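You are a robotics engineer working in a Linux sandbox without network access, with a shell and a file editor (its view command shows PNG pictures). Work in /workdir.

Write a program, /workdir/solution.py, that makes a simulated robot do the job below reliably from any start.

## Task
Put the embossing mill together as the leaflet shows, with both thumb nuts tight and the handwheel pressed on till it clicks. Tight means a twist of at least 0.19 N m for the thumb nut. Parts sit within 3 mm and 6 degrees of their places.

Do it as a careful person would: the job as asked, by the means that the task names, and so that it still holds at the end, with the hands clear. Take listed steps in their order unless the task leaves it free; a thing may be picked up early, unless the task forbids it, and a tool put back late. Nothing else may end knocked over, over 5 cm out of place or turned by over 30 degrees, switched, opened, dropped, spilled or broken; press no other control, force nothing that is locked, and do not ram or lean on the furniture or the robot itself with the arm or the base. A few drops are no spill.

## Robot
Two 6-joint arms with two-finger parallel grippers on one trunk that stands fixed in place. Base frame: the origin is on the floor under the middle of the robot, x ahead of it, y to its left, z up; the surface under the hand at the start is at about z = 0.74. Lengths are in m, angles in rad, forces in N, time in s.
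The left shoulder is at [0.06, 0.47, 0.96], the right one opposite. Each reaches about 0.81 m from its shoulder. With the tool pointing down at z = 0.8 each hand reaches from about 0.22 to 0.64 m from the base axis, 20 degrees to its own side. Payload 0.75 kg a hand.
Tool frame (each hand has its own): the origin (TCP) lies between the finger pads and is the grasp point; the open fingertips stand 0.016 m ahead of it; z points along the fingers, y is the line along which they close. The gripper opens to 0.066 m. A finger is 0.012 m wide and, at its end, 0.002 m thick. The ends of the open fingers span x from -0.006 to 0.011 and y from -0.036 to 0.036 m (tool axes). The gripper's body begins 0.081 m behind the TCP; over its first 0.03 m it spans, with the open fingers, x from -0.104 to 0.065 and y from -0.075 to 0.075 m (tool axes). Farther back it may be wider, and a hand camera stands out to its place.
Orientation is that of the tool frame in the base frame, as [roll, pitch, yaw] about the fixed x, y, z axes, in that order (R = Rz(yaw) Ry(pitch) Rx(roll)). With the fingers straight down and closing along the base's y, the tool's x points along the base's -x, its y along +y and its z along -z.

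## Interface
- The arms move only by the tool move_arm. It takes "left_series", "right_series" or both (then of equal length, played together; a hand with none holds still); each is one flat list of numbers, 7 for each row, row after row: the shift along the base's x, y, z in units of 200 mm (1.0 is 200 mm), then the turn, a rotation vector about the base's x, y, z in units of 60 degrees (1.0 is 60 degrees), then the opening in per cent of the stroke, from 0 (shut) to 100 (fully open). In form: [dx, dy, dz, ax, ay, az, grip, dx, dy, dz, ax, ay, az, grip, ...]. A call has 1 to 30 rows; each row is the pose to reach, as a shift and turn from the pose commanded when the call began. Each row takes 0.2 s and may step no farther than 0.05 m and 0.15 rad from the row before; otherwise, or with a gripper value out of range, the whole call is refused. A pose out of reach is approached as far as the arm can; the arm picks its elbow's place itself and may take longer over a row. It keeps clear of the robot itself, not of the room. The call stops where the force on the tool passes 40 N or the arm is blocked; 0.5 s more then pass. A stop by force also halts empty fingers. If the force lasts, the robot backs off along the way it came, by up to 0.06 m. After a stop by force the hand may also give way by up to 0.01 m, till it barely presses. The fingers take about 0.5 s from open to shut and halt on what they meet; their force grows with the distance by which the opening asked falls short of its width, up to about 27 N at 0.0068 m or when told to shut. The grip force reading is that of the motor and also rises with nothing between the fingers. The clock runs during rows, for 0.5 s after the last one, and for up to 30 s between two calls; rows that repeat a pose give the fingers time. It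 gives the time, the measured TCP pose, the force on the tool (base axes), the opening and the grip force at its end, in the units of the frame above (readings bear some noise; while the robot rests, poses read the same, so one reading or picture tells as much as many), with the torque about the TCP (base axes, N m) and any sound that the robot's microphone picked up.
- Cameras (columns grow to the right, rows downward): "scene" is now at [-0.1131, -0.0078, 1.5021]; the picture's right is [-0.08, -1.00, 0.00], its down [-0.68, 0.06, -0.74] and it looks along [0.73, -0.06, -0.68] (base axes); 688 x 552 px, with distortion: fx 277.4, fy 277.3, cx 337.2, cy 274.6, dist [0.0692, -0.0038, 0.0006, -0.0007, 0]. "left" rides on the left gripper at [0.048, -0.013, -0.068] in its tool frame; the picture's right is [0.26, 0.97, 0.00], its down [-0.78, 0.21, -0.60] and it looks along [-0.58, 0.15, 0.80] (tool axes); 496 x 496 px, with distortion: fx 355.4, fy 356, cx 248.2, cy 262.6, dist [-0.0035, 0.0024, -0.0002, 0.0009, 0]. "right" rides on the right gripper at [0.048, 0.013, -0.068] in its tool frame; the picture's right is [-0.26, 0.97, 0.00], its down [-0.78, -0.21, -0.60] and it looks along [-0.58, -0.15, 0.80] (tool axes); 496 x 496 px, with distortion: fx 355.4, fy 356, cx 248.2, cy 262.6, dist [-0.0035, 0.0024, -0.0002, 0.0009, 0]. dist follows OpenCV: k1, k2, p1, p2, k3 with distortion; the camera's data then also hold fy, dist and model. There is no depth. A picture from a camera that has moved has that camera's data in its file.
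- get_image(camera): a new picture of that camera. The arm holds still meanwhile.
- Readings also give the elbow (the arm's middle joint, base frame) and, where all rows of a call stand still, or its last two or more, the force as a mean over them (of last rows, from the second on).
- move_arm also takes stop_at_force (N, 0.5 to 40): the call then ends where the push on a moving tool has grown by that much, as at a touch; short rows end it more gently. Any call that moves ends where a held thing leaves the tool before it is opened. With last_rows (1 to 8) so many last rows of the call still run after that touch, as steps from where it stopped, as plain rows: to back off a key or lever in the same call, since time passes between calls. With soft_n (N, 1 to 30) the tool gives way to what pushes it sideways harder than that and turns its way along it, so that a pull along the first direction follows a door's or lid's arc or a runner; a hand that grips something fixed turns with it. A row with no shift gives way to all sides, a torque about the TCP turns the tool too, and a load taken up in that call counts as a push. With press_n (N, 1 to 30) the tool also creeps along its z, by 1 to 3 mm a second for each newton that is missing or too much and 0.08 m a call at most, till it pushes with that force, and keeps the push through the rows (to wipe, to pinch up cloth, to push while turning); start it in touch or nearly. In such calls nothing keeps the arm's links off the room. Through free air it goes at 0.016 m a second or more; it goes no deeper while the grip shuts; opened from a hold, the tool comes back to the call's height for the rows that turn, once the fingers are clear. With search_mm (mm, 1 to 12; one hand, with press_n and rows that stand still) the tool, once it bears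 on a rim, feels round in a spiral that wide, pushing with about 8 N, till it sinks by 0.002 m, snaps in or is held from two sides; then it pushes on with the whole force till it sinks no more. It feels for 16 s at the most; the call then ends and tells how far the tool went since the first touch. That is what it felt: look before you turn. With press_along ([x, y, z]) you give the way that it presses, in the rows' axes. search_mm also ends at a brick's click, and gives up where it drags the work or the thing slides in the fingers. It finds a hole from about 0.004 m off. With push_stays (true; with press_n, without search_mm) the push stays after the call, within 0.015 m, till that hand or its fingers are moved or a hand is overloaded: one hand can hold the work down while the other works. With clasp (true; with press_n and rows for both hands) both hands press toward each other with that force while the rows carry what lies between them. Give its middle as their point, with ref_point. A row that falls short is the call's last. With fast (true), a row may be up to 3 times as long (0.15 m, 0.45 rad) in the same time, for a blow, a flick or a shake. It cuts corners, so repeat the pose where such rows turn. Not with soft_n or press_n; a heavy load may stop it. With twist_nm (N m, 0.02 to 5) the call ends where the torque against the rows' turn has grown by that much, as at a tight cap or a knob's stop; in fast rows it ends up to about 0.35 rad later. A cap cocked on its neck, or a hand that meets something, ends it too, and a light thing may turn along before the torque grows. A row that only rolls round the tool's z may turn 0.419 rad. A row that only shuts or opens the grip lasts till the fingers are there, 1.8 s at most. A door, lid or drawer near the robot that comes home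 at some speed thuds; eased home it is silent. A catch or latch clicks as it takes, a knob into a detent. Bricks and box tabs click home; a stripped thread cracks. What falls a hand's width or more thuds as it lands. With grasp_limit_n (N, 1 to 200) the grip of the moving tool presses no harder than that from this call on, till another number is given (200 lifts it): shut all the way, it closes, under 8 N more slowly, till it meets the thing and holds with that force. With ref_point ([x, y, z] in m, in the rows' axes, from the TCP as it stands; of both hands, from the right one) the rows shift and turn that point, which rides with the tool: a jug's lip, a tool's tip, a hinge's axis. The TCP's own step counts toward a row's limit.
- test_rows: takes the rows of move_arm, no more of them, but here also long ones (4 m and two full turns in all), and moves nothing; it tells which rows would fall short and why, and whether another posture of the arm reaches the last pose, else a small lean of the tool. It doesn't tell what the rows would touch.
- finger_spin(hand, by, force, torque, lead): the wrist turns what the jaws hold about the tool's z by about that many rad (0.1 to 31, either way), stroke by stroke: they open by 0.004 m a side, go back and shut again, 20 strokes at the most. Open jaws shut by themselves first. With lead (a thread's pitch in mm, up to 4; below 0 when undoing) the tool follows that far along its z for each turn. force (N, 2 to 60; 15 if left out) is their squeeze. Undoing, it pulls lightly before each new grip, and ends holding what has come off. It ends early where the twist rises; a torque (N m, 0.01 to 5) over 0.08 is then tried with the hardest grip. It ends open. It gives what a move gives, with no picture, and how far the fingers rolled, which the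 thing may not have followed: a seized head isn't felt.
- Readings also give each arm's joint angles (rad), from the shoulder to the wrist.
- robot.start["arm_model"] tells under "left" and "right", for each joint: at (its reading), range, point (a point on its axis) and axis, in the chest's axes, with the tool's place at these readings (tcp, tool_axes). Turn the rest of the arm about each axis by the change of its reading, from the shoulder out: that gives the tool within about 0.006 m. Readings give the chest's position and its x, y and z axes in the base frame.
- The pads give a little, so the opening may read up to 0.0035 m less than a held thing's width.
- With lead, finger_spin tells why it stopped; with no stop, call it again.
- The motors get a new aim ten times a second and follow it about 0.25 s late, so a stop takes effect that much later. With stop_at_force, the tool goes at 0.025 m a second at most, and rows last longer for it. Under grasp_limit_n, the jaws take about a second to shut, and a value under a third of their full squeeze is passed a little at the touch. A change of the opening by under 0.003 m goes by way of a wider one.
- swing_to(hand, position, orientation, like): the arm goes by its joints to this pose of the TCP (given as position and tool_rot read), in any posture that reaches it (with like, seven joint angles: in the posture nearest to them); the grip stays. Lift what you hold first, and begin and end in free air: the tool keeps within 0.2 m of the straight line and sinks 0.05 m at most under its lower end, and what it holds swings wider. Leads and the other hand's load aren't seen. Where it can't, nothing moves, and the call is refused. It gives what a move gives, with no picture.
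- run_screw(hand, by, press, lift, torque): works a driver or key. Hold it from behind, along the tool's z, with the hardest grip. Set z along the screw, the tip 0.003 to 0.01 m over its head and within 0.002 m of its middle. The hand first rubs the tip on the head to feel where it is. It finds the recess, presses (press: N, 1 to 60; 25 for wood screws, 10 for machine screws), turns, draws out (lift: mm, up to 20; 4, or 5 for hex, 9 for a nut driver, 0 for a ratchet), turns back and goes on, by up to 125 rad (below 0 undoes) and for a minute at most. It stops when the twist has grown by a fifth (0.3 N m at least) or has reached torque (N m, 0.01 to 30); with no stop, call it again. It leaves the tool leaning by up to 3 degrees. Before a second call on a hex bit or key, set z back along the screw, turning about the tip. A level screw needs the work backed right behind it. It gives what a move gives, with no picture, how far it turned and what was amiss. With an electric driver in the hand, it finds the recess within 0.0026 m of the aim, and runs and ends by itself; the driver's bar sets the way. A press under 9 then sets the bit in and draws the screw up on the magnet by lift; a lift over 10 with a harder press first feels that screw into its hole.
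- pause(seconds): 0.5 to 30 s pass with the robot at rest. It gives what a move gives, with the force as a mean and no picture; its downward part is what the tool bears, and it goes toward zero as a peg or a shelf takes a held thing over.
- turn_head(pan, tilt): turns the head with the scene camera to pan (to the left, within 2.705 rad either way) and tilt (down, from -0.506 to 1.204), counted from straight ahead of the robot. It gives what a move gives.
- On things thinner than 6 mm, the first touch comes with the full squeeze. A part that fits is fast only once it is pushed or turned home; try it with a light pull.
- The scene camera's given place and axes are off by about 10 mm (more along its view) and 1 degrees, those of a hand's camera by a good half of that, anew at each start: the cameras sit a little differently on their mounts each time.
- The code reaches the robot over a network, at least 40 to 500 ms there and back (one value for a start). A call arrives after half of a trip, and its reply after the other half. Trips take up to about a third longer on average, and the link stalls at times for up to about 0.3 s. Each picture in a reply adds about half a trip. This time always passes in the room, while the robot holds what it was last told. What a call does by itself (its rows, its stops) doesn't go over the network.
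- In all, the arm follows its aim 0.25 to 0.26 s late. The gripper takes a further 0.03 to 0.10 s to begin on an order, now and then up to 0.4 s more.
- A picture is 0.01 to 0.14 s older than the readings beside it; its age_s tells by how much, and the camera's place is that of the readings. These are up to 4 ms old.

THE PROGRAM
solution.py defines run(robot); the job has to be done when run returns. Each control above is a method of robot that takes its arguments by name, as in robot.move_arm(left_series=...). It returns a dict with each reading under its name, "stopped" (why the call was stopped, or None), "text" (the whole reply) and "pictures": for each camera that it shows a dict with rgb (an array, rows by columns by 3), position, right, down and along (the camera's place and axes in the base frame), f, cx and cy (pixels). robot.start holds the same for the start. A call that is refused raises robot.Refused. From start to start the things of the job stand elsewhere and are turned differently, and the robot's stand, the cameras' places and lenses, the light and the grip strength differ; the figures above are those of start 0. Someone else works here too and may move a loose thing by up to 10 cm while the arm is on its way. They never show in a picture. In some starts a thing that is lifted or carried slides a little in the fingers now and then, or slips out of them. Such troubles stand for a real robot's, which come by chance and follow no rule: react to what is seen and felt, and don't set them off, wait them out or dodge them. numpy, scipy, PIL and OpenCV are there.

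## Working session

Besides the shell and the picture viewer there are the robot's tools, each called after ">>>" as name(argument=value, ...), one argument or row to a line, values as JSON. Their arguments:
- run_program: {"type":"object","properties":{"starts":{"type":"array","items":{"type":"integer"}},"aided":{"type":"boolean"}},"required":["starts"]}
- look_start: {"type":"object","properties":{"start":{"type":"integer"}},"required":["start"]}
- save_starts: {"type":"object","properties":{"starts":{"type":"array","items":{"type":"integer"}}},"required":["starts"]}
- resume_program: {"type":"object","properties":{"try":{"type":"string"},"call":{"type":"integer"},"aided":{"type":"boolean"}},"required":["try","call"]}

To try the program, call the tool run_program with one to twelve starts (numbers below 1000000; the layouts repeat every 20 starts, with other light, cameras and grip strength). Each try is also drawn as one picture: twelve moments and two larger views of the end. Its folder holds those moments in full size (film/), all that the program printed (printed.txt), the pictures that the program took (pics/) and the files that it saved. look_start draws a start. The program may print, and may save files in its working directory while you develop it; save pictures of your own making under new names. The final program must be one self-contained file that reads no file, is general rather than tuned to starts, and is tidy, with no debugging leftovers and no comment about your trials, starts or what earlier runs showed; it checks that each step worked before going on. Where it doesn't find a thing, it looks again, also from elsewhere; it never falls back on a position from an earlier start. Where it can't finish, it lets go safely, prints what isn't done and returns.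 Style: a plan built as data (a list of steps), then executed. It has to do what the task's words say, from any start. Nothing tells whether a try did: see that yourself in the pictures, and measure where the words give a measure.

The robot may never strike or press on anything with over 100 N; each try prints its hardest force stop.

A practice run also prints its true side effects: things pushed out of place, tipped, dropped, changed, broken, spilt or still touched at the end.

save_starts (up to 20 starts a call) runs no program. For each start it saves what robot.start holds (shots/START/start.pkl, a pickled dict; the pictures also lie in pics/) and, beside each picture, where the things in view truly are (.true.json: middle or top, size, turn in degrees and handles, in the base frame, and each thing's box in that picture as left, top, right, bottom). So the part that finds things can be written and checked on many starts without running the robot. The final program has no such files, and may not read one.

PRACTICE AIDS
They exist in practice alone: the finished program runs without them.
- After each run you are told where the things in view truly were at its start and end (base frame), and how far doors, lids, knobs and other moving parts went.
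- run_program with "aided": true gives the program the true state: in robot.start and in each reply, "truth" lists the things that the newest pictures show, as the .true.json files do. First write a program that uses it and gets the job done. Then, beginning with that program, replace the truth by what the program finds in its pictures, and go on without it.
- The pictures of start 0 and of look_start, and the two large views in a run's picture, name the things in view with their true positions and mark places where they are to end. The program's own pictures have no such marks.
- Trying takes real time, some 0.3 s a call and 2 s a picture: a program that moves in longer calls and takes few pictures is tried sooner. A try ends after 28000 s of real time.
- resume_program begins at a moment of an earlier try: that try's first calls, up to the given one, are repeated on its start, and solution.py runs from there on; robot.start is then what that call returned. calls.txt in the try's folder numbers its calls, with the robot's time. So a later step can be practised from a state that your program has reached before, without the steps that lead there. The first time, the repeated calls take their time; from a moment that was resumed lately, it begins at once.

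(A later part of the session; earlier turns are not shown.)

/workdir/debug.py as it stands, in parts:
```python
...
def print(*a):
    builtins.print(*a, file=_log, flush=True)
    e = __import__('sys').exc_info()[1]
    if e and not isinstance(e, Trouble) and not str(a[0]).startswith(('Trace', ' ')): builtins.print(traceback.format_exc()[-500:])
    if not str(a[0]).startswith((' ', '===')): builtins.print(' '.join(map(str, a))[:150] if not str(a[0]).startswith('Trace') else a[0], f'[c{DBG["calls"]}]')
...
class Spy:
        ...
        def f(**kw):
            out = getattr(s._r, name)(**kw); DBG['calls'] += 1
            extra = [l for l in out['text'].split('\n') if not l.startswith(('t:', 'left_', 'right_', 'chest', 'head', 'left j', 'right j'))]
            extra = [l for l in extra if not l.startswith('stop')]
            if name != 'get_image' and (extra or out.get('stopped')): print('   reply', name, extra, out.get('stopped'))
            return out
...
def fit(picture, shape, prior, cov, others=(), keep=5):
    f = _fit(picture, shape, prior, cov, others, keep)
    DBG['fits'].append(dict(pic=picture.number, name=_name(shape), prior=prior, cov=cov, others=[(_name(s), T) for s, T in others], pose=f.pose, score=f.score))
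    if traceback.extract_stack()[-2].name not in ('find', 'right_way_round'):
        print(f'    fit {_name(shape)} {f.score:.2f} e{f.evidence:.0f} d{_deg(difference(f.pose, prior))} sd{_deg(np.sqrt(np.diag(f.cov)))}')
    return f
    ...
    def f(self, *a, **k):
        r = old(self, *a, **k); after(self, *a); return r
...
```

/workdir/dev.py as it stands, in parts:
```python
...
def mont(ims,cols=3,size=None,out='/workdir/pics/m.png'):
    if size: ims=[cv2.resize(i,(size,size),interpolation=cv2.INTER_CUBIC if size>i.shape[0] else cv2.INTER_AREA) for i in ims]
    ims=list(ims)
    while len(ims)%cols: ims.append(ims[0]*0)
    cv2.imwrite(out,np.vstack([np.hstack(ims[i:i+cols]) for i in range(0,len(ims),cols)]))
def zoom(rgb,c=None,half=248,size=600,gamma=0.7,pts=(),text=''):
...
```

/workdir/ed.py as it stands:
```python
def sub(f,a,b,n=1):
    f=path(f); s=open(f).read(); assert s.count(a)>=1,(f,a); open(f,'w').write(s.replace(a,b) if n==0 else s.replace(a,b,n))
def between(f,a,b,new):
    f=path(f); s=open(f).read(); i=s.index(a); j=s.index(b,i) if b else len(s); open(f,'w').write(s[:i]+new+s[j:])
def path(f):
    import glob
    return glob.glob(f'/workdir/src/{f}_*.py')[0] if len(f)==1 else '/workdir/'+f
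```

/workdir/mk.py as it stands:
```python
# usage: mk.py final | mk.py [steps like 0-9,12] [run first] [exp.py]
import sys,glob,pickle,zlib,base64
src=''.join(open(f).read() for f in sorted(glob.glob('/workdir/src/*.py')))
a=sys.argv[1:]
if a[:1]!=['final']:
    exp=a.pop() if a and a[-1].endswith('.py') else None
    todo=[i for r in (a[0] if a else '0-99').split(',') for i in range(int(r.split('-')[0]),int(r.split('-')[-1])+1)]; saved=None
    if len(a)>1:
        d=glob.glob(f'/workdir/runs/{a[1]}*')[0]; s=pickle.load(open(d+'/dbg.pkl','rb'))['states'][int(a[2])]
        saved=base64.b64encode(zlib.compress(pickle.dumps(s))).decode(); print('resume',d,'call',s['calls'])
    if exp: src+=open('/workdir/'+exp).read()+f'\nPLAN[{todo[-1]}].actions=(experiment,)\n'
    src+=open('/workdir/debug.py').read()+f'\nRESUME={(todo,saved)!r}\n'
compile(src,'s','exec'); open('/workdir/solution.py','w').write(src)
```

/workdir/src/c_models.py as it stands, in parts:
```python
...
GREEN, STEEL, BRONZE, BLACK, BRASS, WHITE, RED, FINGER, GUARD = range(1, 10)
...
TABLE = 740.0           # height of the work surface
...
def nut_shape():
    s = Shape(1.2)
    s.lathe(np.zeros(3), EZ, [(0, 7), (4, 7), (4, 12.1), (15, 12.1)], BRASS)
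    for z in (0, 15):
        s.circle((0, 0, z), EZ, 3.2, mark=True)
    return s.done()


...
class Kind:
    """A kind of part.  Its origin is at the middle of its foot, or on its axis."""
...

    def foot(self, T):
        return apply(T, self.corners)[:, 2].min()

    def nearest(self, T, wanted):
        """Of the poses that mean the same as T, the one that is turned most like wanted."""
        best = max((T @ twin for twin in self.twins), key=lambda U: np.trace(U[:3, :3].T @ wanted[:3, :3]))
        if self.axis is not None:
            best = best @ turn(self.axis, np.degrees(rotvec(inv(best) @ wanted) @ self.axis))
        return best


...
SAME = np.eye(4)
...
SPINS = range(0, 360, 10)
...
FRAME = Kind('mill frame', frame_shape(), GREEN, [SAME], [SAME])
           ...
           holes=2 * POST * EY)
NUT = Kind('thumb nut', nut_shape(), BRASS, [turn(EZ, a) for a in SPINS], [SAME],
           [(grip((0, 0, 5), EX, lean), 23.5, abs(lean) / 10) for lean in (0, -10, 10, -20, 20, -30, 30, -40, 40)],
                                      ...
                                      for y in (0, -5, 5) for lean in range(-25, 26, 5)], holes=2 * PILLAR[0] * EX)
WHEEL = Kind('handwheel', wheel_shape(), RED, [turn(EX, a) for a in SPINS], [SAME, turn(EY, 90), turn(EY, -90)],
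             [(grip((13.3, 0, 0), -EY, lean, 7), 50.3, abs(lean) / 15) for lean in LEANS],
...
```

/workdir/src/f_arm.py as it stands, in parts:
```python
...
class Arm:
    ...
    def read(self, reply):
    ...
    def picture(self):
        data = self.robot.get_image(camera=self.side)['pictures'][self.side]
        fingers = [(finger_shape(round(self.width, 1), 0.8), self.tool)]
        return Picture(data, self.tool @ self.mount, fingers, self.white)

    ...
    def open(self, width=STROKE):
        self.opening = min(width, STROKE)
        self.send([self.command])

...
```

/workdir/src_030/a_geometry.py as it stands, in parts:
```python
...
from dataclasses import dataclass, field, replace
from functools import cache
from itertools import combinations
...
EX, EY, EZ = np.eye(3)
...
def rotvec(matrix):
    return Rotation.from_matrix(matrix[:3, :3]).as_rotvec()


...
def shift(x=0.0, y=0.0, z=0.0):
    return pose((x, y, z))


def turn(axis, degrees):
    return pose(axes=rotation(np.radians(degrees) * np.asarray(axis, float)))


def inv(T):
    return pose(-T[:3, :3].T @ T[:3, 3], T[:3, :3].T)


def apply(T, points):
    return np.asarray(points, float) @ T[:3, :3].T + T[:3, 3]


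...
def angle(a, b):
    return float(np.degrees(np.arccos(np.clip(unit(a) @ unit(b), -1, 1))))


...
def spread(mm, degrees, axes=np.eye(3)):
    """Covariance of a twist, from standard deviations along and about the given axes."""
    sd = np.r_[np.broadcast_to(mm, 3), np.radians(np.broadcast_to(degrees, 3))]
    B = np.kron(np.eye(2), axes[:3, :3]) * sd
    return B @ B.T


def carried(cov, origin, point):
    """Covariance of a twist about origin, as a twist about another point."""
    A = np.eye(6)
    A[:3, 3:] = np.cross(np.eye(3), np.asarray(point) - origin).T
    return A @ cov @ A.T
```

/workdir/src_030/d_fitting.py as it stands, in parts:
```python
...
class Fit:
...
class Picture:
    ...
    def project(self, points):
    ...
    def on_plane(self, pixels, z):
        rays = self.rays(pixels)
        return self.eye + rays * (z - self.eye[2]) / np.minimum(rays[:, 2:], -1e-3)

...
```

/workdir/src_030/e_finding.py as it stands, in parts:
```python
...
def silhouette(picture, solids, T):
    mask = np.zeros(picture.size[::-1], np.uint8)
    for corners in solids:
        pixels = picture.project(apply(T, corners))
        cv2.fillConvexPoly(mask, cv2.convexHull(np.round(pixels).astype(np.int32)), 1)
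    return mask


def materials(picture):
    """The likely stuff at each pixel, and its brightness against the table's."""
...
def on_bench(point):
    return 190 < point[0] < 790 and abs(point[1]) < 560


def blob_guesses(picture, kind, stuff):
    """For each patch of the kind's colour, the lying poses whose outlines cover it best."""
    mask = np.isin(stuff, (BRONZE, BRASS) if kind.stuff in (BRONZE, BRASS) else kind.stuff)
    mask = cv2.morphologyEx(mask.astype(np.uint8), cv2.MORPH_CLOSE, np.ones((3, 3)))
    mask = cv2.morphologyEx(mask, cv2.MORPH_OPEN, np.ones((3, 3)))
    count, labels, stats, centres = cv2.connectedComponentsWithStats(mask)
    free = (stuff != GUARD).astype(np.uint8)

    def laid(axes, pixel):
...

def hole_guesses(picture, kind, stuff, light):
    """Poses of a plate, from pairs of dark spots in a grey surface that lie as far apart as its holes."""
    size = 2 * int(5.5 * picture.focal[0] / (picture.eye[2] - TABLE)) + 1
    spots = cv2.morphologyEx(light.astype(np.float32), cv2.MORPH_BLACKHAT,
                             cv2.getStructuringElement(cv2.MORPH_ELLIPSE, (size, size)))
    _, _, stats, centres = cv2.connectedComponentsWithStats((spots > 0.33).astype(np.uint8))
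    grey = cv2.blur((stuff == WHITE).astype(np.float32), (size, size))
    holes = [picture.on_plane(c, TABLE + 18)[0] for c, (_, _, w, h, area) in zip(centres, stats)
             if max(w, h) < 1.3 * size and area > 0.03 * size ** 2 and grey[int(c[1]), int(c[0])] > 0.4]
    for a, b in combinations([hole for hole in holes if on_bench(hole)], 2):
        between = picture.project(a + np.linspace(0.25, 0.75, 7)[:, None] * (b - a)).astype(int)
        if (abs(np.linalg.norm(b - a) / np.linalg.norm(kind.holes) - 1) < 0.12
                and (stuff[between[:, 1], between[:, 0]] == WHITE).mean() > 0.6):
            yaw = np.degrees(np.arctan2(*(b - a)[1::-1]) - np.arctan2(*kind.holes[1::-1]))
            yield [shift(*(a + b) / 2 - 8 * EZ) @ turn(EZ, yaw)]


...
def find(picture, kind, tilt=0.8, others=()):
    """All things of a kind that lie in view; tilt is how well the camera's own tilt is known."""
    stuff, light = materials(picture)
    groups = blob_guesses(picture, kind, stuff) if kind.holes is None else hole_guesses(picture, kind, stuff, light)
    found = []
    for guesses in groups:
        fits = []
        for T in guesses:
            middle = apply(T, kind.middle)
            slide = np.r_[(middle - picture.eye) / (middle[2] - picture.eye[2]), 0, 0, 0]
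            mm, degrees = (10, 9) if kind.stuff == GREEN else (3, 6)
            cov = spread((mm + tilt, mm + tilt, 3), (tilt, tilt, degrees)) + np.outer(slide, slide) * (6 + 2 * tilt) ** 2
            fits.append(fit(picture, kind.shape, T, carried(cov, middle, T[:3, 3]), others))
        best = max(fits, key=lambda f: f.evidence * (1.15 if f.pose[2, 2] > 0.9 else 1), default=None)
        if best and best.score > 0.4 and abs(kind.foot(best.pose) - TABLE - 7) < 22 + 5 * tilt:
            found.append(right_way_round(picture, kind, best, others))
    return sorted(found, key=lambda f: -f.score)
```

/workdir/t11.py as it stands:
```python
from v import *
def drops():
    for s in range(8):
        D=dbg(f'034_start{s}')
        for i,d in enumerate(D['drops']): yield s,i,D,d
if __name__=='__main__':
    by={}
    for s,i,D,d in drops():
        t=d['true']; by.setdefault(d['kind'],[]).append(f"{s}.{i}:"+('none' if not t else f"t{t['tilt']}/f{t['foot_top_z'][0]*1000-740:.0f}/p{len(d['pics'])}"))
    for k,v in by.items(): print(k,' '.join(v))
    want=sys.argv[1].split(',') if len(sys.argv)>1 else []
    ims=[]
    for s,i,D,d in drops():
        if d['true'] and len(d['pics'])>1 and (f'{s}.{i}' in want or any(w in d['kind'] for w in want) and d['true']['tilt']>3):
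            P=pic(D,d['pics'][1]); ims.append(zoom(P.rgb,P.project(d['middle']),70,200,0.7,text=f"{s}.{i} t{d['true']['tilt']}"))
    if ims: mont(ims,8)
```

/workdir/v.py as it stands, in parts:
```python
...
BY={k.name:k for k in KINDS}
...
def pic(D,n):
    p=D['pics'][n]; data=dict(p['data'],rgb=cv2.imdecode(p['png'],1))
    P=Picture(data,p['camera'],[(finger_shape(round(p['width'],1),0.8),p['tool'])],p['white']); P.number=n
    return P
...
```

```bash
cd /workdir && python3 mk.py final && cat dev.py && python3 t11.py && python3 - <<'E'
from t11 import *
for s,i,D,d in drops():
    if s==0 and d['true']: print(d['kind'],d['true'],d['pics'])
E
```

```text
import pickle,json,glob,sys,time
def load_src(*names):
    for f in sorted(glob.glob('/workdir/src/*.py')):
        if not names or f.split('/')[-1][0] in names: exec(compile(open(f).read(),f,'exec'),globals())
load_src()
np.set_printoptions(precision=2,suppress=True,linewidth=170)
def logs(run): return pickle.load(open(glob.glob(f'/workdir/runs/{run}*')[0]+'/log.pkl','rb'))
def mont(ims,cols=3,size=None,out='/workdir/pics/m.png'):
    if size: ims=[cv2.resize(i,(size,size),interpolation=cv2.INTER_CUBIC if size>i.shape[0] else cv2.INTER_AREA) for i in ims]
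    ims=list(ims)
    while len(ims)%cols: ims.append(ims[0]*0)
    cv2.imwrite(out,np.vstack([np.hstack(ims[i:i+cols]) for i in range(0,len(ims),cols)]))
def zoom(rgb,c=None,half=248,size=600,gamma=0.7,pts=(),text=''):
    c=np.array([247.5,247.5] if c is None else c); k=size/(2*half)
    M=np.array([[k,0,size/2-k*c[0]],[0,k,size/2-k*c[1]]])
    im=cv2.warpAffine(np.ascontiguousarray(rgb[:,:,::-1]),M,(size,size),flags=cv2.INTER_CUBIC)
    im=(255*(im/255.)**gamma).astype(np.uint8)
    for P,col in pts:
        for p in np.array(P).reshape(-1,2):
            q=M[:,:2]@p+M[:,2]
            if np.isfinite(q).all() and abs(q).max()<5000: cv2.circle(im,(int(q[0]*16),int(q[1]*16)),14,col,-1,cv2.LINE_AA,4)
    if text: cv2.putText(im,text,(5,18),0,0.55,(0,0,255),2)
    return im
feed table 0.0:t0/f14/p4 0.1:t13/f0/p4 1.0:t0/f14/p4 1.1:t8/f0/p4 2.0:t0/f14/p4 2.1:t11/f5/p4 3.0:t0/f0/p4 3.1:t0/f14/p4 4.0:t0/f14/p4 4.1:t0/f14/p4 5.0:t11/f6/p4 5.1:t14/f0/p4 6.0:t11/f4/p4 6.1:t11/f7/p4 7.0:t0/f14/p4 7.1:t0/f0/p4
clamp bar 0.2:t7/f8/p4 0.3:t0/f14/p4 1.2:t7/f8/p4 2.2:t0/f8/p4 2.3:t7/f8/p4 3.2:t0/f0/p4 3.3:t0/f0/p4 4.2:t0/f22/p4 5.2:t0/f0/p4 5.3:t0/f14/p4 6.2:t8/f8/p4 6.3:t0/f0/p4 7.2:t27/f8/p4
bronze bearing 0.4:t0/f8/p4 0.5:t90/f0/p4 1.3:t0/f0/p4 1.4:t0/f8/p4 2.4:t90/f0/p4 2.5:t0/f8/p4 3.4:t0/f8/p4 4.3:t0/f8/p4 4.4:t0/f8/p4 5.4:t0/f8/p4 5.5:t0/f8/p4 6.4:t90/f0/p4 6.5:t0/f8/p4 7.3:t90/f0/p4 7.4:t90/f0/p4
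pressure block 0.6:t0/f8/p4 0.7:t0/f8/p4 1.5:t0/f8/p4 2.6:t0/f8/p4 2.7:t0/f0/p4 3.5:t180/f0/p4 3.6:t0/f8/p4 4.5:t0/f8/p4 4.6:t90/f0/p4 5.6:t0/f8/p4 5.7:t0/f8/p4 6.6:t0/f8/p4 6.7:t0/f8/p4 7.5:t0/f8/p4 7.6:t0/f8/p4
thumb nut 0.8:t7/f7/p4 0.9:t90/f3/p4 1.6:t90/f-5/p4 1.7:t180/f8/p4 2.8:t0/f0/p4 2.9:t0/f0/p4 3.7:t0/f8/p4 3.8:t90/f3/p4 4.7:t90/f3/p4 4.8:t180/f0/p4 5.8:t90/f-5/p4 5.9:t180/f8/p4 6.8:t180/f8/p4 6.9:t0/f0/p4 7.7:t90/f3/p4 7.8:t90/f3/p4
handwheel 0.10:t180/f8/p4 1.8:t9/f4/p4 2.10:t162/f1/p4 3.9:t0/f3/p4 4.9:t90/f8/p4 5.10:t0/f8/p4 6.10:t90/f-6/p4 7.9:t161/f-1/p4
brass roller 0.11:t90/f5/p4 1.9:t90/f5/p4 2.11:t90/f-3/p4 3.10:t90/f-2/p4 4.10:t102/f33/p4 5.11:t90/f2/p4 6.11:t90/f1/p4 7.10:t85/f0/p4
rubber roller 0.12:t90/f-4/p4 1.10:t90/f4/p4 2.12:t90/f5/p4 3.11:t90/f5/p4 4.11:t90/f4/p4 5.12:t90/f2/p4 6.12:t90/f-2/p4
feed table {'name': 'feed table', 'centre': [0.492, 0.1, 0.758], 'size': [0.058, 0.056, 0.008], 'yaw': -59.0, 'tilt': 0, 'foot_top_z': [0.754, 0.762]} [26, 27, 28, 29]
feed table {'name': 'feed table', 'centre': [0.421, 0.074, 0.751], 'size': [0.058, 0.056, 0.008], 'yaw': -170.0, 'tilt': 13, 'foot_top_z': [0.74, 0.763]} [33, 34, 35, 36]
clamp bar {'name': 'clamp bar', 'centre': [0.572, -0.213, 0.756], 'size': [0.016, 0.064, 0.008], 'yaw': -78.0, 'tilt': 7, 'foot_top_z': [0.748, 0.764]} [40, 41, 42, 43]
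clamp bar {'name': 'clamp bar', 'centre': [0.582, -0.286, 0.758], 'size': [0.016, 0.064, 0.008], 'yaw': -91.0, 'tilt': 0, 'foot_top_z': [0.754, 0.762]} [47, 48, 49, 50]
bronze bearing {'name': 'bronze bearing', 'centre': [0.479, -0.204, 0.762], 'size': [0.021, 0.03, 0.027], 'yaw': -69.0, 'tilt': 0, 'foot_top_z': [0.748, 0.775]} [54, 55, 56, 57]
bronze bearing {'name': 'bronze bearing', 'centre': [0.437, -0.073, 0.755], 'size': [0.021, 0.03, 0.027], 'yaw': 107.0, 'tilt': 90, 'foot_top_z': [0.74, 0.77]} [61, 62, 63, 64]
pressure block {'name': 'pressure block', 'centre': [0.467, -0.397, 0.76], 'size': [0.021, 0.03, 0.023], 'yaw': -89.0, 'tilt': 0, 'foot_top_z': [0.748, 0.771]} [68, 69, 70, 71]
pressure block {'name': 'pressure block', 'centre': [0.487, -0.276, 0.76], 'size': [0.021, 0.03, 0.023], 'yaw': -85.0, 'tilt': 0, 'foot_top_z': [0.748, 0.771]} [75, 76, 77, 78]
thumb nut {'name': 'thumb nut', 'centre': [0.593, -0.247, 0.756], 'size': [0.025, 0.025, 0.015], 'yaw': 58.0, 'tilt': 7, 'foot_top_z': [0.747, 0.766]} [82, 83, 84, 85]
thumb nut {'name': 'thumb nut', 'centre': [0.679, -0.228, 0.76], 'size': [0.025, 0.025, 0.015], 'yaw': 107.0, 'tilt': 90, 'foot_top_z': [0.743, 0.776]} [89, 90, 91, 92]
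handwheel {'name': 'handwheel', 'centre': [0.617, -0.426, 0.759], 'size': [0.052, 0.052, 0.023], 'yaw': 83.0, 'tilt': 180, 'foot_top_z': [0.748, 0.771]} [96, 97, 98, 99]
brass roller {'name': 'brass roller', 'centre': [0.609, 0.16, 0.764], 'size': [0.032, 0.032, 0.148], 'yaw': -179.0, 'tilt': 90, 'foot_top_z': [0.745, 0.783]} [103, 104, 105, 106]
rubber roller {'name': 'rubber roller', 'centre': [0.689, -0.084, 0.756], 'size': [0.032, 0.032, 0.128], 'yaw': -65.0, 'tilt': 90, 'foot_top_z': [0.736, 0.776]} [110, 111, 112, 113]
```

```bash
cd /workdir && cp -r src src_034 && python3 - <<'E'
from ed import *
sub('c','''    def foot(self, T):''','''    @cached_property
    def lying(self):
        """All the ways in which it can lie, at every twelve degrees."""
        ways = []
        for T in (turn(EZ, yaw) @ rest for rest in self.rests for yaw in range(0, 360, 12)):
            if all(self.apart(T, U) > 2 for U in ways):
                ways.append(T)
        return ways

    def apart(self, T, U):
        """By how many degrees two poses differ."""
        return np.degrees(np.linalg.norm(rotvec(inv(self.nearest(T, U)) @ U)))

    def foot(self, T):''')
sub('a','from functools import cache','from functools import cache, cached_property')
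sub('c','''NUT = Kind('thumb nut', nut_shape(), BRASS, [turn(EZ, a) for a in SPINS], [SAME],''','''NUT = Kind('thumb nut', nut_shape(), BRASS, [turn(EZ, a) for a in SPINS], [turn(EY, a) for a in (0, 38, 90, 180)],''')
sub('c','''[SAME, turn(EY, 90), turn(EY, -90)],''','''[turn(EY, a) for a in (0, 90, -72, -90)],''')
between('e','def blob_guesses','def hole_guesses','''def blob_guesses(picture, kind, stuff, others):
    """For each patch of the kind's colour that no other thing explains, the lying poses that cover it best."""
    colours = (BRONZE, BRASS) if kind.stuff in (BRONZE, BRASS) else (kind.stuff,)
    free = (stuff != GUARD).astype(np.uint8)
    for shape, T in others:
        alike = [corners for corners, colour in zip(shape.corners, shape.stuff) if colour in colours]
        free[cv2.dilate(silhouette(picture, alike, T), np.ones((5, 5))) > 0] = 0
    mask = cv2.morphologyEx(np.isin(stuff, colours) & free, cv2.MORPH_CLOSE, np.ones((3, 3)))
    count, labels, stats, centres = cv2.connectedComponentsWithStats(
        cv2.morphologyEx(mask, cv2.MORPH_OPEN, np.ones((3, 3))))

    def laid(way, pixel):
        height = apply(way, kind.middle)[2] - kind.foot(way)
        rise = -0.25 * height if kind.stuff == GREEN else 7
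        return shift(*picture.on_plane(pixel, TABLE + height + rise)[0]) @ way @ shift(*-kind.middle)

    for label in range(1, count):
        blob, centre, area = (labels == label).astype(np.uint8), centres[label], stats[label, cv2.CC_STAT_AREA]
        T = laid(SAME, centre)
        if (area < 40 or not on_bench(T[:3, 3]) or (stuff[blob > 0] == kind.stuff).mean() < 0.3
                or not 0.3 < area / (silhouette(picture, kind.body, T).sum() + 1) < 2.2):
            continue
        rated, guesses = [], []
        for way in kind.lying:
            drawn = cv2.moments(silhouette(picture, kind.body, laid(way, centre)) & free, True)
            if drawn['m00']:
                T = laid(way, 2 * centre - np.array([drawn['m10'], drawn['m01']]) / drawn['m00'])
                drawn = silhouette(picture, kind.body, T) & free
                overlap = cv2.countNonZero(drawn & blob) / cv2.countNonZero(drawn | blob)
                rated.append((overlap + 0.03 * (way[2, 2] > 0.99), T))
        for overlap, T in sorted(rated, key=lambda r: -r[0]):
            if overlap > 0.45 and len(guesses) <= len(kind.rests) and all(kind.apart(T, U) > 20 for U in guesses):
                guesses.append(T)
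        yield guesses


''')
sub('e','''    groups = blob_guesses(picture, kind, stuff) if kind.holes is None else hole_guesses(picture, kind, stuff, light)
''','''    groups = (blob_guesses(picture, kind, stuff, others) if kind.holes is None
              else hole_guesses(picture, kind, stuff, light))
''')
E
cat > t12.py <<'E'
from t11 import *
def scene(d):
    return [(FRAME.shape,d['frame'])]+[(BY[k].shape,T) for k,T in d['loose']]
def tilt_of(kind,T):
    return angle(T[:3,0] if kind.axis is not None and kind.axis[0] else T[:3,2],EZ)
if __name__=='__main__':
    tilt=float(sys.argv[1]); out={}
    for s,i,D,d in drops():
        if not d['true'] or not d['pics']: continue
        kind=BY[d['kind']]; P=pic(D,d['pics'][0]); t0=time.time()
        fs=find(P,kind,tilt,scene(d))
        ds=[np.linalg.norm(apply(f.pose,kind.middle)-d['middle']) for f in fs]
        j=int(np.argmin(ds)) if ds else None
        ok=j is not None and ds[j]<25
        out.setdefault(kind.name,[]).append(f"{s}.{i}:"+(f"{fs[j].score:.2f}/d{ds[j]:.0f}/t{tilt_of(kind,fs[j].pose):.0f}v{d['true']['tilt']}" if ok else f"MISS t{d['true']['tilt']}")+''.join(f'+{f.score:.2f}' for k,f in enumerate(fs) if not(ok and k==j)))
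    for k,v in out.items(): print(k,'  '.join(v))
E
time python3 t12.py 0.8; time python3 t12.py 6
```

```text
feed table 0.0:0.66/d12/t0v0+0.45  0.1:MISS t13  1.0:0.77/d7/t0v0+0.68  1.1:0.56/d5/t0v8+0.84  2.0:0.74/d1/t0v0+0.83  2.1:0.59/d5/t0v11  3.0:0.72/d10/t0v0+0.80  3.1:0.82/d12/t0v0+0.80  4.0:MISS t0  4.1:MISS t0  5.0:0.66/d3/t0v11+0.44  5.1:0.52/d6/t0v14+0.49  6.0:0.76/d5/t0v11  6.1:0.68/d5/t0v11+0.66  7.0:0.84/d8/t0v0+0.62  7.1:0.79/d6/t0v0+0.67
clamp bar 0.2:0.63/d7/t0v7+0.75  0.3:0.59/d12/t0v0+0.72  1.2:0.69/d9/t0v7+0.67+0.66  2.2:0.67/d3/t0v0  2.3:0.62/d2/t0v7+0.80  3.2:0.64/d7/t0v0+0.74  3.3:0.64/d14/t0v0+0.62  4.2:0.65/d16/t0v0  5.2:MISS t0+0.66  5.3:MISS t0+0.69  6.2:0.68/d16/t0v8+0.64  6.3:0.67/d7/t0v0  7.2:0.68/d7/t0v27+0.53
bronze bearing 0.4:0.66/d3/t0v0  0.5:0.66/d4/t90v90+0.53  1.3:0.60/d5/t0v0  1.4:0.59/d8/t0v0  2.4:MISS t90  2.5:MISS t0+0.68  3.4:0.66/d7/t0v0  4.3:MISS t0  4.4:MISS t0  5.4:MISS t0  5.5:0.59/d9/t0v0+0.54  6.4:0.75/d5/t90v90  6.5:0.63/d6/t0v0  7.3:MISS t90  7.4:MISS t90+0.66
pressure block 0.6:0.58/d5/t0v0  0.7:0.61/d4/t0v0+0.59  1.5:0.63/d8/t0v0  2.6:0.66/d3/t0v0  2.7:0.60/d3/t0v0  3.5:0.40/d9/t90v180  3.6:0.66/d6/t0v0  4.5:0.63/d5/t0v0  4.6:0.72/d6/t90v90  5.6:0.62/d11/t0v0  5.7:0.62/d10/t0v0+0.56  6.6:0.61/d7/t0v0  6.7:0.60/d7/t0v0+0.60  7.5:0.52/d6/t0v0  7.6:0.55/d7/t0v0+0.55
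thumb nut 0.8:MISS t7  0.9:0.68/d5/t90v90  1.6:MISS t90  1.7:0.65/d8/t180v180  2.8:MISS t0  2.9:MISS t0  3.7:0.77/d10/t0v0  3.8:0.69/d8/t90v90+0.76  4.7:0.61/d5/t90v90  4.8:0.52/d17/t90v180+0.64  5.8:0.57/d7/t90v90  5.9:0.65/d15/t38v180+0.71  6.8:0.53/d9/t38v180  6.9:MISS t0  7.7:MISS t90  7.8:0.62/d5/t90v90
handwheel 0.10:0.78/d6/t180v180  1.8:0.55/d9/t18v9  2.10:0.57/d3/t18v162  3.9:0.84/d8/t0v0  4.9:0.76/d5/t90v90  5.10:0.80/d10/t0v0  6.10:MISS t90  7.9:0.72/d7/t18v161
brass roller 0.11:0.65/d9/t90v90  1.9:0.67/d16/t90v90  2.11:0.68/d11/t90v90  3.10:MISS t90  4.10:MISS t102+0.42  5.11:0.63/d8/t90v90  6.11:0.69/d16/t90v90  7.10:0.67/d11/t90v85
rubber roller 0.12:0.70/d5/t90v90  1.10:0.57/d7/t90v90  2.12:0.75/d2/t90v90  3.11:0.78/d10/t90v90  4.11:0.75/d10/t90v90  5.12:0.74/d5/t90v90  6.12:0.74/d6/t90v90
feed table 0.0:0.66/d12/t2v0+0.46  0.1:MISS t13  1.0:0.78/d7/t1v0+0.70  1.1:0.72/d6/t6v8+0.84  2.0:0.74/d2/t1v0+0.86  2.1:0.74/d2/t11v11  3.0:0.72/d10/t0v0+0.85  3.1:0.83/d12/t0v0+0.90  4.0:MISS t0  4.1:MISS t0  5.0:0.76/d3/t5v11  5.1:0.77/d4/t13v14+0.59  6.0:0.91/d5/t10v11  6.1:0.76/d6/t11v11+0.73  7.0:0.84/d8/t1v0+0.61  7.1:0.80/d6/t0v0+0.69
clamp bar 0.2:0.69/d5/t6v7+0.80  0.3:0.79/d7/t10v0+0.79  1.2:0.80/d8/t7v7+0.80+0.77  2.2:0.90/d6/t11v0  2.3:0.82/d2/t10v7+0.88  3.2:0.64/d6/t2v0+0.79  3.3:0.65/d19/t4v0+0.65  4.2:0.73/d8/t7v0+0.48  5.2:MISS t0  5.3:MISS t0+0.78  6.2:0.77/d10/t7v8+0.63  6.3:0.76/d12/t4v0  7.2:0.74/d6/t3v27+0.54
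bronze bearing 0.4:0.65/d4/t2v0  0.5:0.67/d4/t91v90+0.54  1.3:0.61/d8/t1v0  1.4:0.59/d9/t1v0  2.4:MISS t90  2.5:MISS t0+0.68  3.4:0.67/d8/t1v0  4.3:MISS t0  4.4:MISS t0  5.4:MISS t0  5.5:0.61/d9/t1v0+0.54  6.4:0.75/d7/t90v90  6.5:0.63/d5/t2v0  7.3:MISS t90  7.4:0.42/d11/t91v90+0.68
pressure block 0.6:0.61/d6/t3v0  0.7:0.61/d4/t0v0+0.59  1.5:0.64/d6/t2v0  2.6:0.66/d2/t2v0  2.7:0.63/d3/t3v0  3.5:MISS t180  3.6:0.66/d6/t0v0  4.5:0.62/d5/t2v0  4.6:0.72/d6/t90v90  5.6:0.64/d11/t0v0  5.7:0.63/d10/t1v0+0.56  6.6:0.62/d7/t2v0  6.7:0.62/d7/t2v0+0.61  7.5:0.55/d7/t4v0  7.6:0.56/d7/t1v0+0.56
thumb nut 0.8:MISS t7  0.9:0.68/d6/t90v90  1.6:MISS t90  1.7:0.66/d8/t178v180+0.42  2.8:MISS t0  2.9:MISS t0  3.7:0.78/d11/t2v0  3.8:0.69/d7/t90v90+0.77  4.7:0.61/d6/t90v90  4.8:0.55/d8/t37v180+0.56  5.8:0.67/d5/t90v90  5.9:0.69/d22/t35v180+0.73  6.8:0.59/d14/t34v180  6.9:MISS t0  7.7:0.41/d15/t177v90  7.8:0.63/d5/t89v90
handwheel 0.10:0.78/d6/t179v180  1.8:0.75/d9/t9v9  2.10:0.84/d5/t163v162  3.9:0.83/d7/t1v0  4.9:0.74/d4/t92v90  5.10:0.78/d10/t2v0  6.10:MISS t90  7.9:0.83/d6/t163v161
brass roller 0.11:0.64/d9/t91v90  1.9:0.67/d16/t90v90  2.11:0.68/d13/t90v90  3.10:MISS t90  4.10:0.71/d5/t98v102  5.11:0.64/d8/t90v90  6.11:0.69/d16/t91v90  7.10:0.75/d11/t85v85
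rubber roller 0.12:0.71/d5/t90v90  1.10:0.56/d18/t89v90  2.12:0.75/d2/t89v90  3.11:0.77/d10/t90v90  4.11:0.75/d10/t90v90  5.12:0.74/d5/t90v90  6.12:0.74/d7/t91v90
real	1m49.173s
user	2m38.831s
sys	0m0.505s

real	1m48.834s
user	2m46.628s
sys	0m0.493s
```

```bash
cd /workdir && cat > t13.py <<'E'
from t12 import *
want=sys.argv[2].split(','); k=int(sys.argv[1]); ims=[]
pal=np.array([[128,128,128],[0,160,0],[200,200,200],[40,90,170],[0,0,0],[0,220,255],[255,255,255],[0,0,255],[255,0,0],[255,0,255]],np.uint8)
for s,i,D,d in drops():
    if f'{s}.{i}' in want:
        P=pic(D,d['pics'][k]); c=P.project(d['middle']); stuff,_=materials(P)
        ims+=[zoom(P.rgb,c,80,200,0.7,text=f"{s}.{i} t{d['true']['tilt']}"),zoom(pal[stuff][:,:,::-1],c,80,200,1)]
mont(ims,8)
E
python3 t13.py 0 0.1,4.0,4.1,5.2,5.3,2.4,2.5,4.3,4.4,5.4,7.3,7.4,3.5,0.8,1.6,2.8,2.9,6.9,7.7,6.10,3.10,4.8,5.9,6.8
```

```text
(no output)
```

View /workdir/pics/m.png

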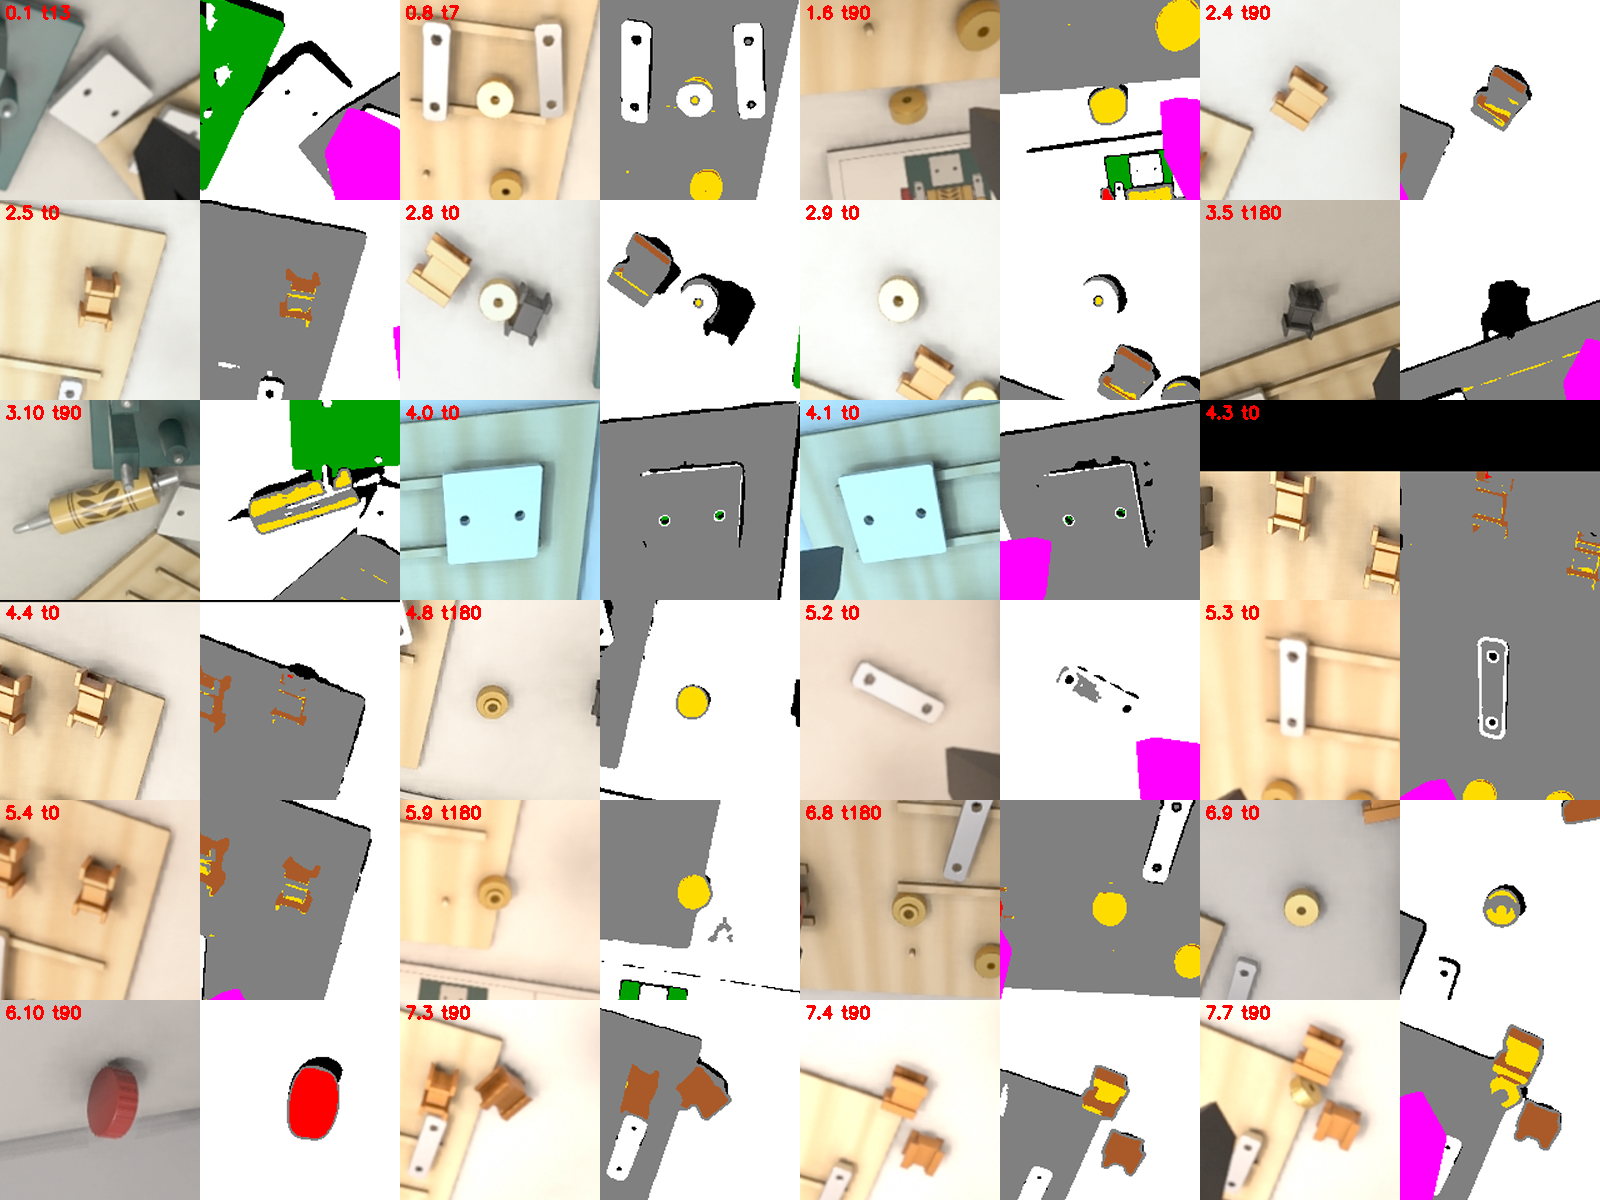

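```bash
cd /workdir && python3 - <<'E'
from ed import *
sub('e','''    grey = cv2.blur((stuff == WHITE).astype(np.float32), (size, size))
''','''    pale = (stuff == WHITE) | (picture.smooth.max(-1) > 248)
    grey = cv2.blur(pale.astype(np.float32), (size, size))
''')
sub('e','(stuff[between[:, 1], between[:, 0]] == WHITE).mean() > 0.6','pale[between[:, 1], between[:, 0]].mean() > 0.6')
s=open(path('e')).read().rstrip('\n')+'''


def fit_all(pictures, kind, guesses, others):
    """The pose of a part that several pictures bear out best; its score is their mean."""
    fits = [Fit(T, carried(spread(5, (7, 7, 9)), apply(T, kind.middle), T[:3, 3]), 0, 0) for T in guesses]
    for turns, picture in enumerate(2 * pictures):
        renewed = []
        for old in fits:
            new = fit(picture, kind.shape, old.pose, old.cov + spread(2, 1), others, keep=3)
            fresh = turns != len(pictures)
            renewed.append(Fit(new.pose, new.cov, fresh * old.score + new.score / len(pictures),
                               fresh * old.evidence + max(new.evidence, 0)))
        fits = []
        for new in sorted(renewed, key=lambda f: -f.evidence):
            if len(fits) < max(4, len(renewed) // 2) and all(kind.apart(new.pose, f.pose) > 8 for f in fits):
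                fits.append(new)
    return fits[0]


'''
open(path('e'),'w').write(s)
E
cat > t14.py <<'E'
from t12 import *
import os
if __name__=='__main__':
    out={}; want=sys.argv[1].split(','); rng=np.random.default_rng(1); res={}
    for s,i,D,d in drops():
        if not d['true'] or len(d['pics'])<4 or not any(w in d['kind'] or w==f'{s}.{i}' for w in want): continue
        kind=BY[d['kind']]; Ps=[pic(D,n) for n in d['pics'][1:]]; t0=time.process_time()
        seen=''
        if len(sys.argv)>2:
          for P in Ps:
            fs=[f for f in find(P,kind,5,scene(d)) if np.linalg.norm(apply(f.pose,kind.middle)-d['middle'])<25]
            seen+='x' if fs else '-'
        t0=time.process_time()
        m=d['middle']+rng.normal(size=3)*3
        f=fit_all(Ps,kind,[shift(*m)@w@shift(*-kind.middle) for w in kind.lying[::2]],scene(d))
        t=tilt_of(kind,f.pose); bad=abs(t-d['true']['tilt'])>6
        res[s,i]=f
        out.setdefault(kind.name,[]).append(f"{s}.{i}:{seen} {f.score:.2f}/d{np.linalg.norm(apply(f.pose,kind.middle)-d['middle']):.0f}/t{t:.0f}"+(f"!!{d['true']['tilt']}" if bad else ''))
    for k,v in out.items(): print(k,'  '.join(v), f'{time.process_time()-t0:.0f}s')
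E
export OMP_NUM_THREADS=1 OPENBLAS_NUM_THREADS=1; (time python3 t14.py nut,wheel,table,bar,roller 1) > o1.txt 2>&1 & (time python3 t14.py bearing,block 1) > o2.txt 2>&1; wait; cat o1.txt o2.txt
```

```text
Still running in the background as job /tmp/bash_jobs.1000/929b404d13ba (pid 7036).
```

```bash
cd /workdir && cat o1.txt o2.txt
```

```text
feed table 0.0:xxx 0.71/d4/t4  0.1:xxx 0.71/d2/t13  1.0:xxx 0.83/d7/t0  1.1:xxx 0.84/d6/t7  2.0:xxx 0.86/d2/t1  2.1:xxx 0.81/d2/t12  3.0:xxx 0.72/d11/t1  3.1:xxx 0.83/d12/t0  4.0:xxx 0.88/d11/t0  4.1:xxx 0.85/d10/t0  5.0:xxx 0.84/d3/t11  5.1:xxx 0.86/d3/t14  6.0:xxx 0.86/d6/t12  6.1:xxx 0.85/d6/t11  7.0:xxx 0.87/d8/t0  7.1:xxx 0.79/d7/t0 7s
clamp bar 0.2:xxx 0.72/d5/t6  0.3:xxx 0.78/d5/t2  1.2:xxx 0.60/d8/t12  2.2:xxx 0.73/d3/t5  2.3:xxx 0.70/d3/t8  3.2:xxx 0.70/d12/t6!!0  3.3:xxx 0.78/d11/t4  4.2:xxx 0.74/d6/t4  5.2:xxx 0.68/d6/t5  5.3:xxx 0.73/d8/t2  6.2:xxx 0.68/d7/t8  6.3:xxx 0.76/d8/t1  7.2:x-x 0.52/d6/t5!!27 7s
thumb nut 0.8:-x- 0.77/d7/t6  0.9:--- 0.55/d5/t86  1.6:-xx 0.57/d10/t92  1.7:xx- 0.69/d10/t2!!180  2.8:-x- 0.66/d3/t2  2.9:--- 0.69/d3/t2  3.7:xx- 0.78/d10/t1  3.8:xxx 0.60/d10/t91  4.7:-x- 0.52/d6/t91  4.8:xx- 0.72/d6/t3!!180  5.8:xxx 0.65/d5/t90  5.9:-x- 0.79/d11/t3!!180  6.8:xx- 0.67/d11/t7!!180  6.9:-x- 0.78/d6/t1  7.7:--- 0.51/d6/t89  7.8:xx- 0.53/d5/t90 7s
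handwheel 0.10:xxx 0.81/d5/t180  1.8:xxx 0.76/d9/t9  2.10:xxx 0.85/d3/t162  3.9:xxx 0.81/d10/t1  4.9:xxx 0.74/d4/t90  5.10:xxx 0.79/d9/t0  6.10:--- 0.83/d10/t91  7.9:xxx 0.84/d6/t162 7s
brass roller 0.11:xxx 0.64/d9/t91  1.9:xxx 0.66/d17/t89  2.11:-x- 0.65/d8/t90  3.10:xx- 0.65/d3/t89  4.10:xxx 0.70/d5/t103  5.11:xxx 0.63/d9/t90  6.11:xxx 0.67/d17/t90  7.10:xxx 0.71/d11/t85 7s
rubber roller 0.12:xxx 0.74/d3/t89  1.10:xxx 0.71/d7/t90  2.12:xxx 0.75/d2/t90  3.11:xxx 0.74/d13/t90  4.11:xxx 0.76/d11/t90  5.12:xxx 0.74/d6/t90  6.12:xxx 0.75/d7/t90 7s

real	8m19.726s
user	7m58.098s
sys	0m0.863s
bronze bearing 0.4:xxx 0.69/d5/t0  0.5:xxx 0.66/d4/t90  1.3:xx- 0.64/d6/t0  1.4:xx- 0.69/d7/t0  2.4:-x- 0.67/d2/t91  2.5:xxx 0.64/d3/t1  3.4:xxx 0.72/d10/t0  4.3:-x- 0.66/d6/t0  4.4:-x- 0.66/d6/t0  5.4:xx- 0.68/d8/t0  5.5:xx- 0.69/d9/t0  6.4:xxx 0.71/d5/t91  6.5:xxx 0.70/d8/t0  7.3:xxx 0.64/d4/t90  7.4:-x- 0.63/d6/t91 13s
pressure block 0.6:xxx 0.68/d6/t0  0.7:xxx 0.67/d5/t0  1.5:xxx 0.66/d8/t0  2.6:xxx 0.67/d4/t1  2.7:xxx 0.67/d3/t1  3.5:xx- 0.54/d11/t179  3.6:xxx 0.72/d8/t1  4.5:xxx 0.68/d5/t0  4.6:xxx 0.70/d6/t90  5.6:xxx 0.68/d11/t1  5.7:xxx 0.66/d11/t0  6.6:xxx 0.65/d7/t0  6.7:xxx 0.69/d6/t0  7.5:xxx 0.57/d6/t1  7.6:xx- 0.65/d7/t0 13s

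real	9m43.887s
user	9m22.312s
sys	0m0.650s
```

```bash
cd /workdir && cat > t15.py <<'E'
from t12 import *
want=sys.argv[1].split(','); ims=[]
pal=np.array([[128,128,128],[0,160,0],[200,200,200],[40,90,170],[0,0,0],[0,220,255],[255,255,255],[0,0,255],[255,0,0],[255,0,255]],np.uint8)
for s,i,D,d in drops():
    if f'{s}.{i}' in want:
      for k in range(4):
        P=pic(D,d['pics'][k]); c=P.project(d['middle']); stuff,_=materials(P)
        ims+=[zoom(P.rgb,c,50,200,0.7,text=f"{s}.{i} t{d['true']['tilt']}"),zoom(pal[stuff][:,:,::-1],c,50,200,1)]
mont(ims,8)
E
python3 t15.py 0.9,1.7,2.9,4.8,5.9,7.2,7.7
```

```text
(no output)
```

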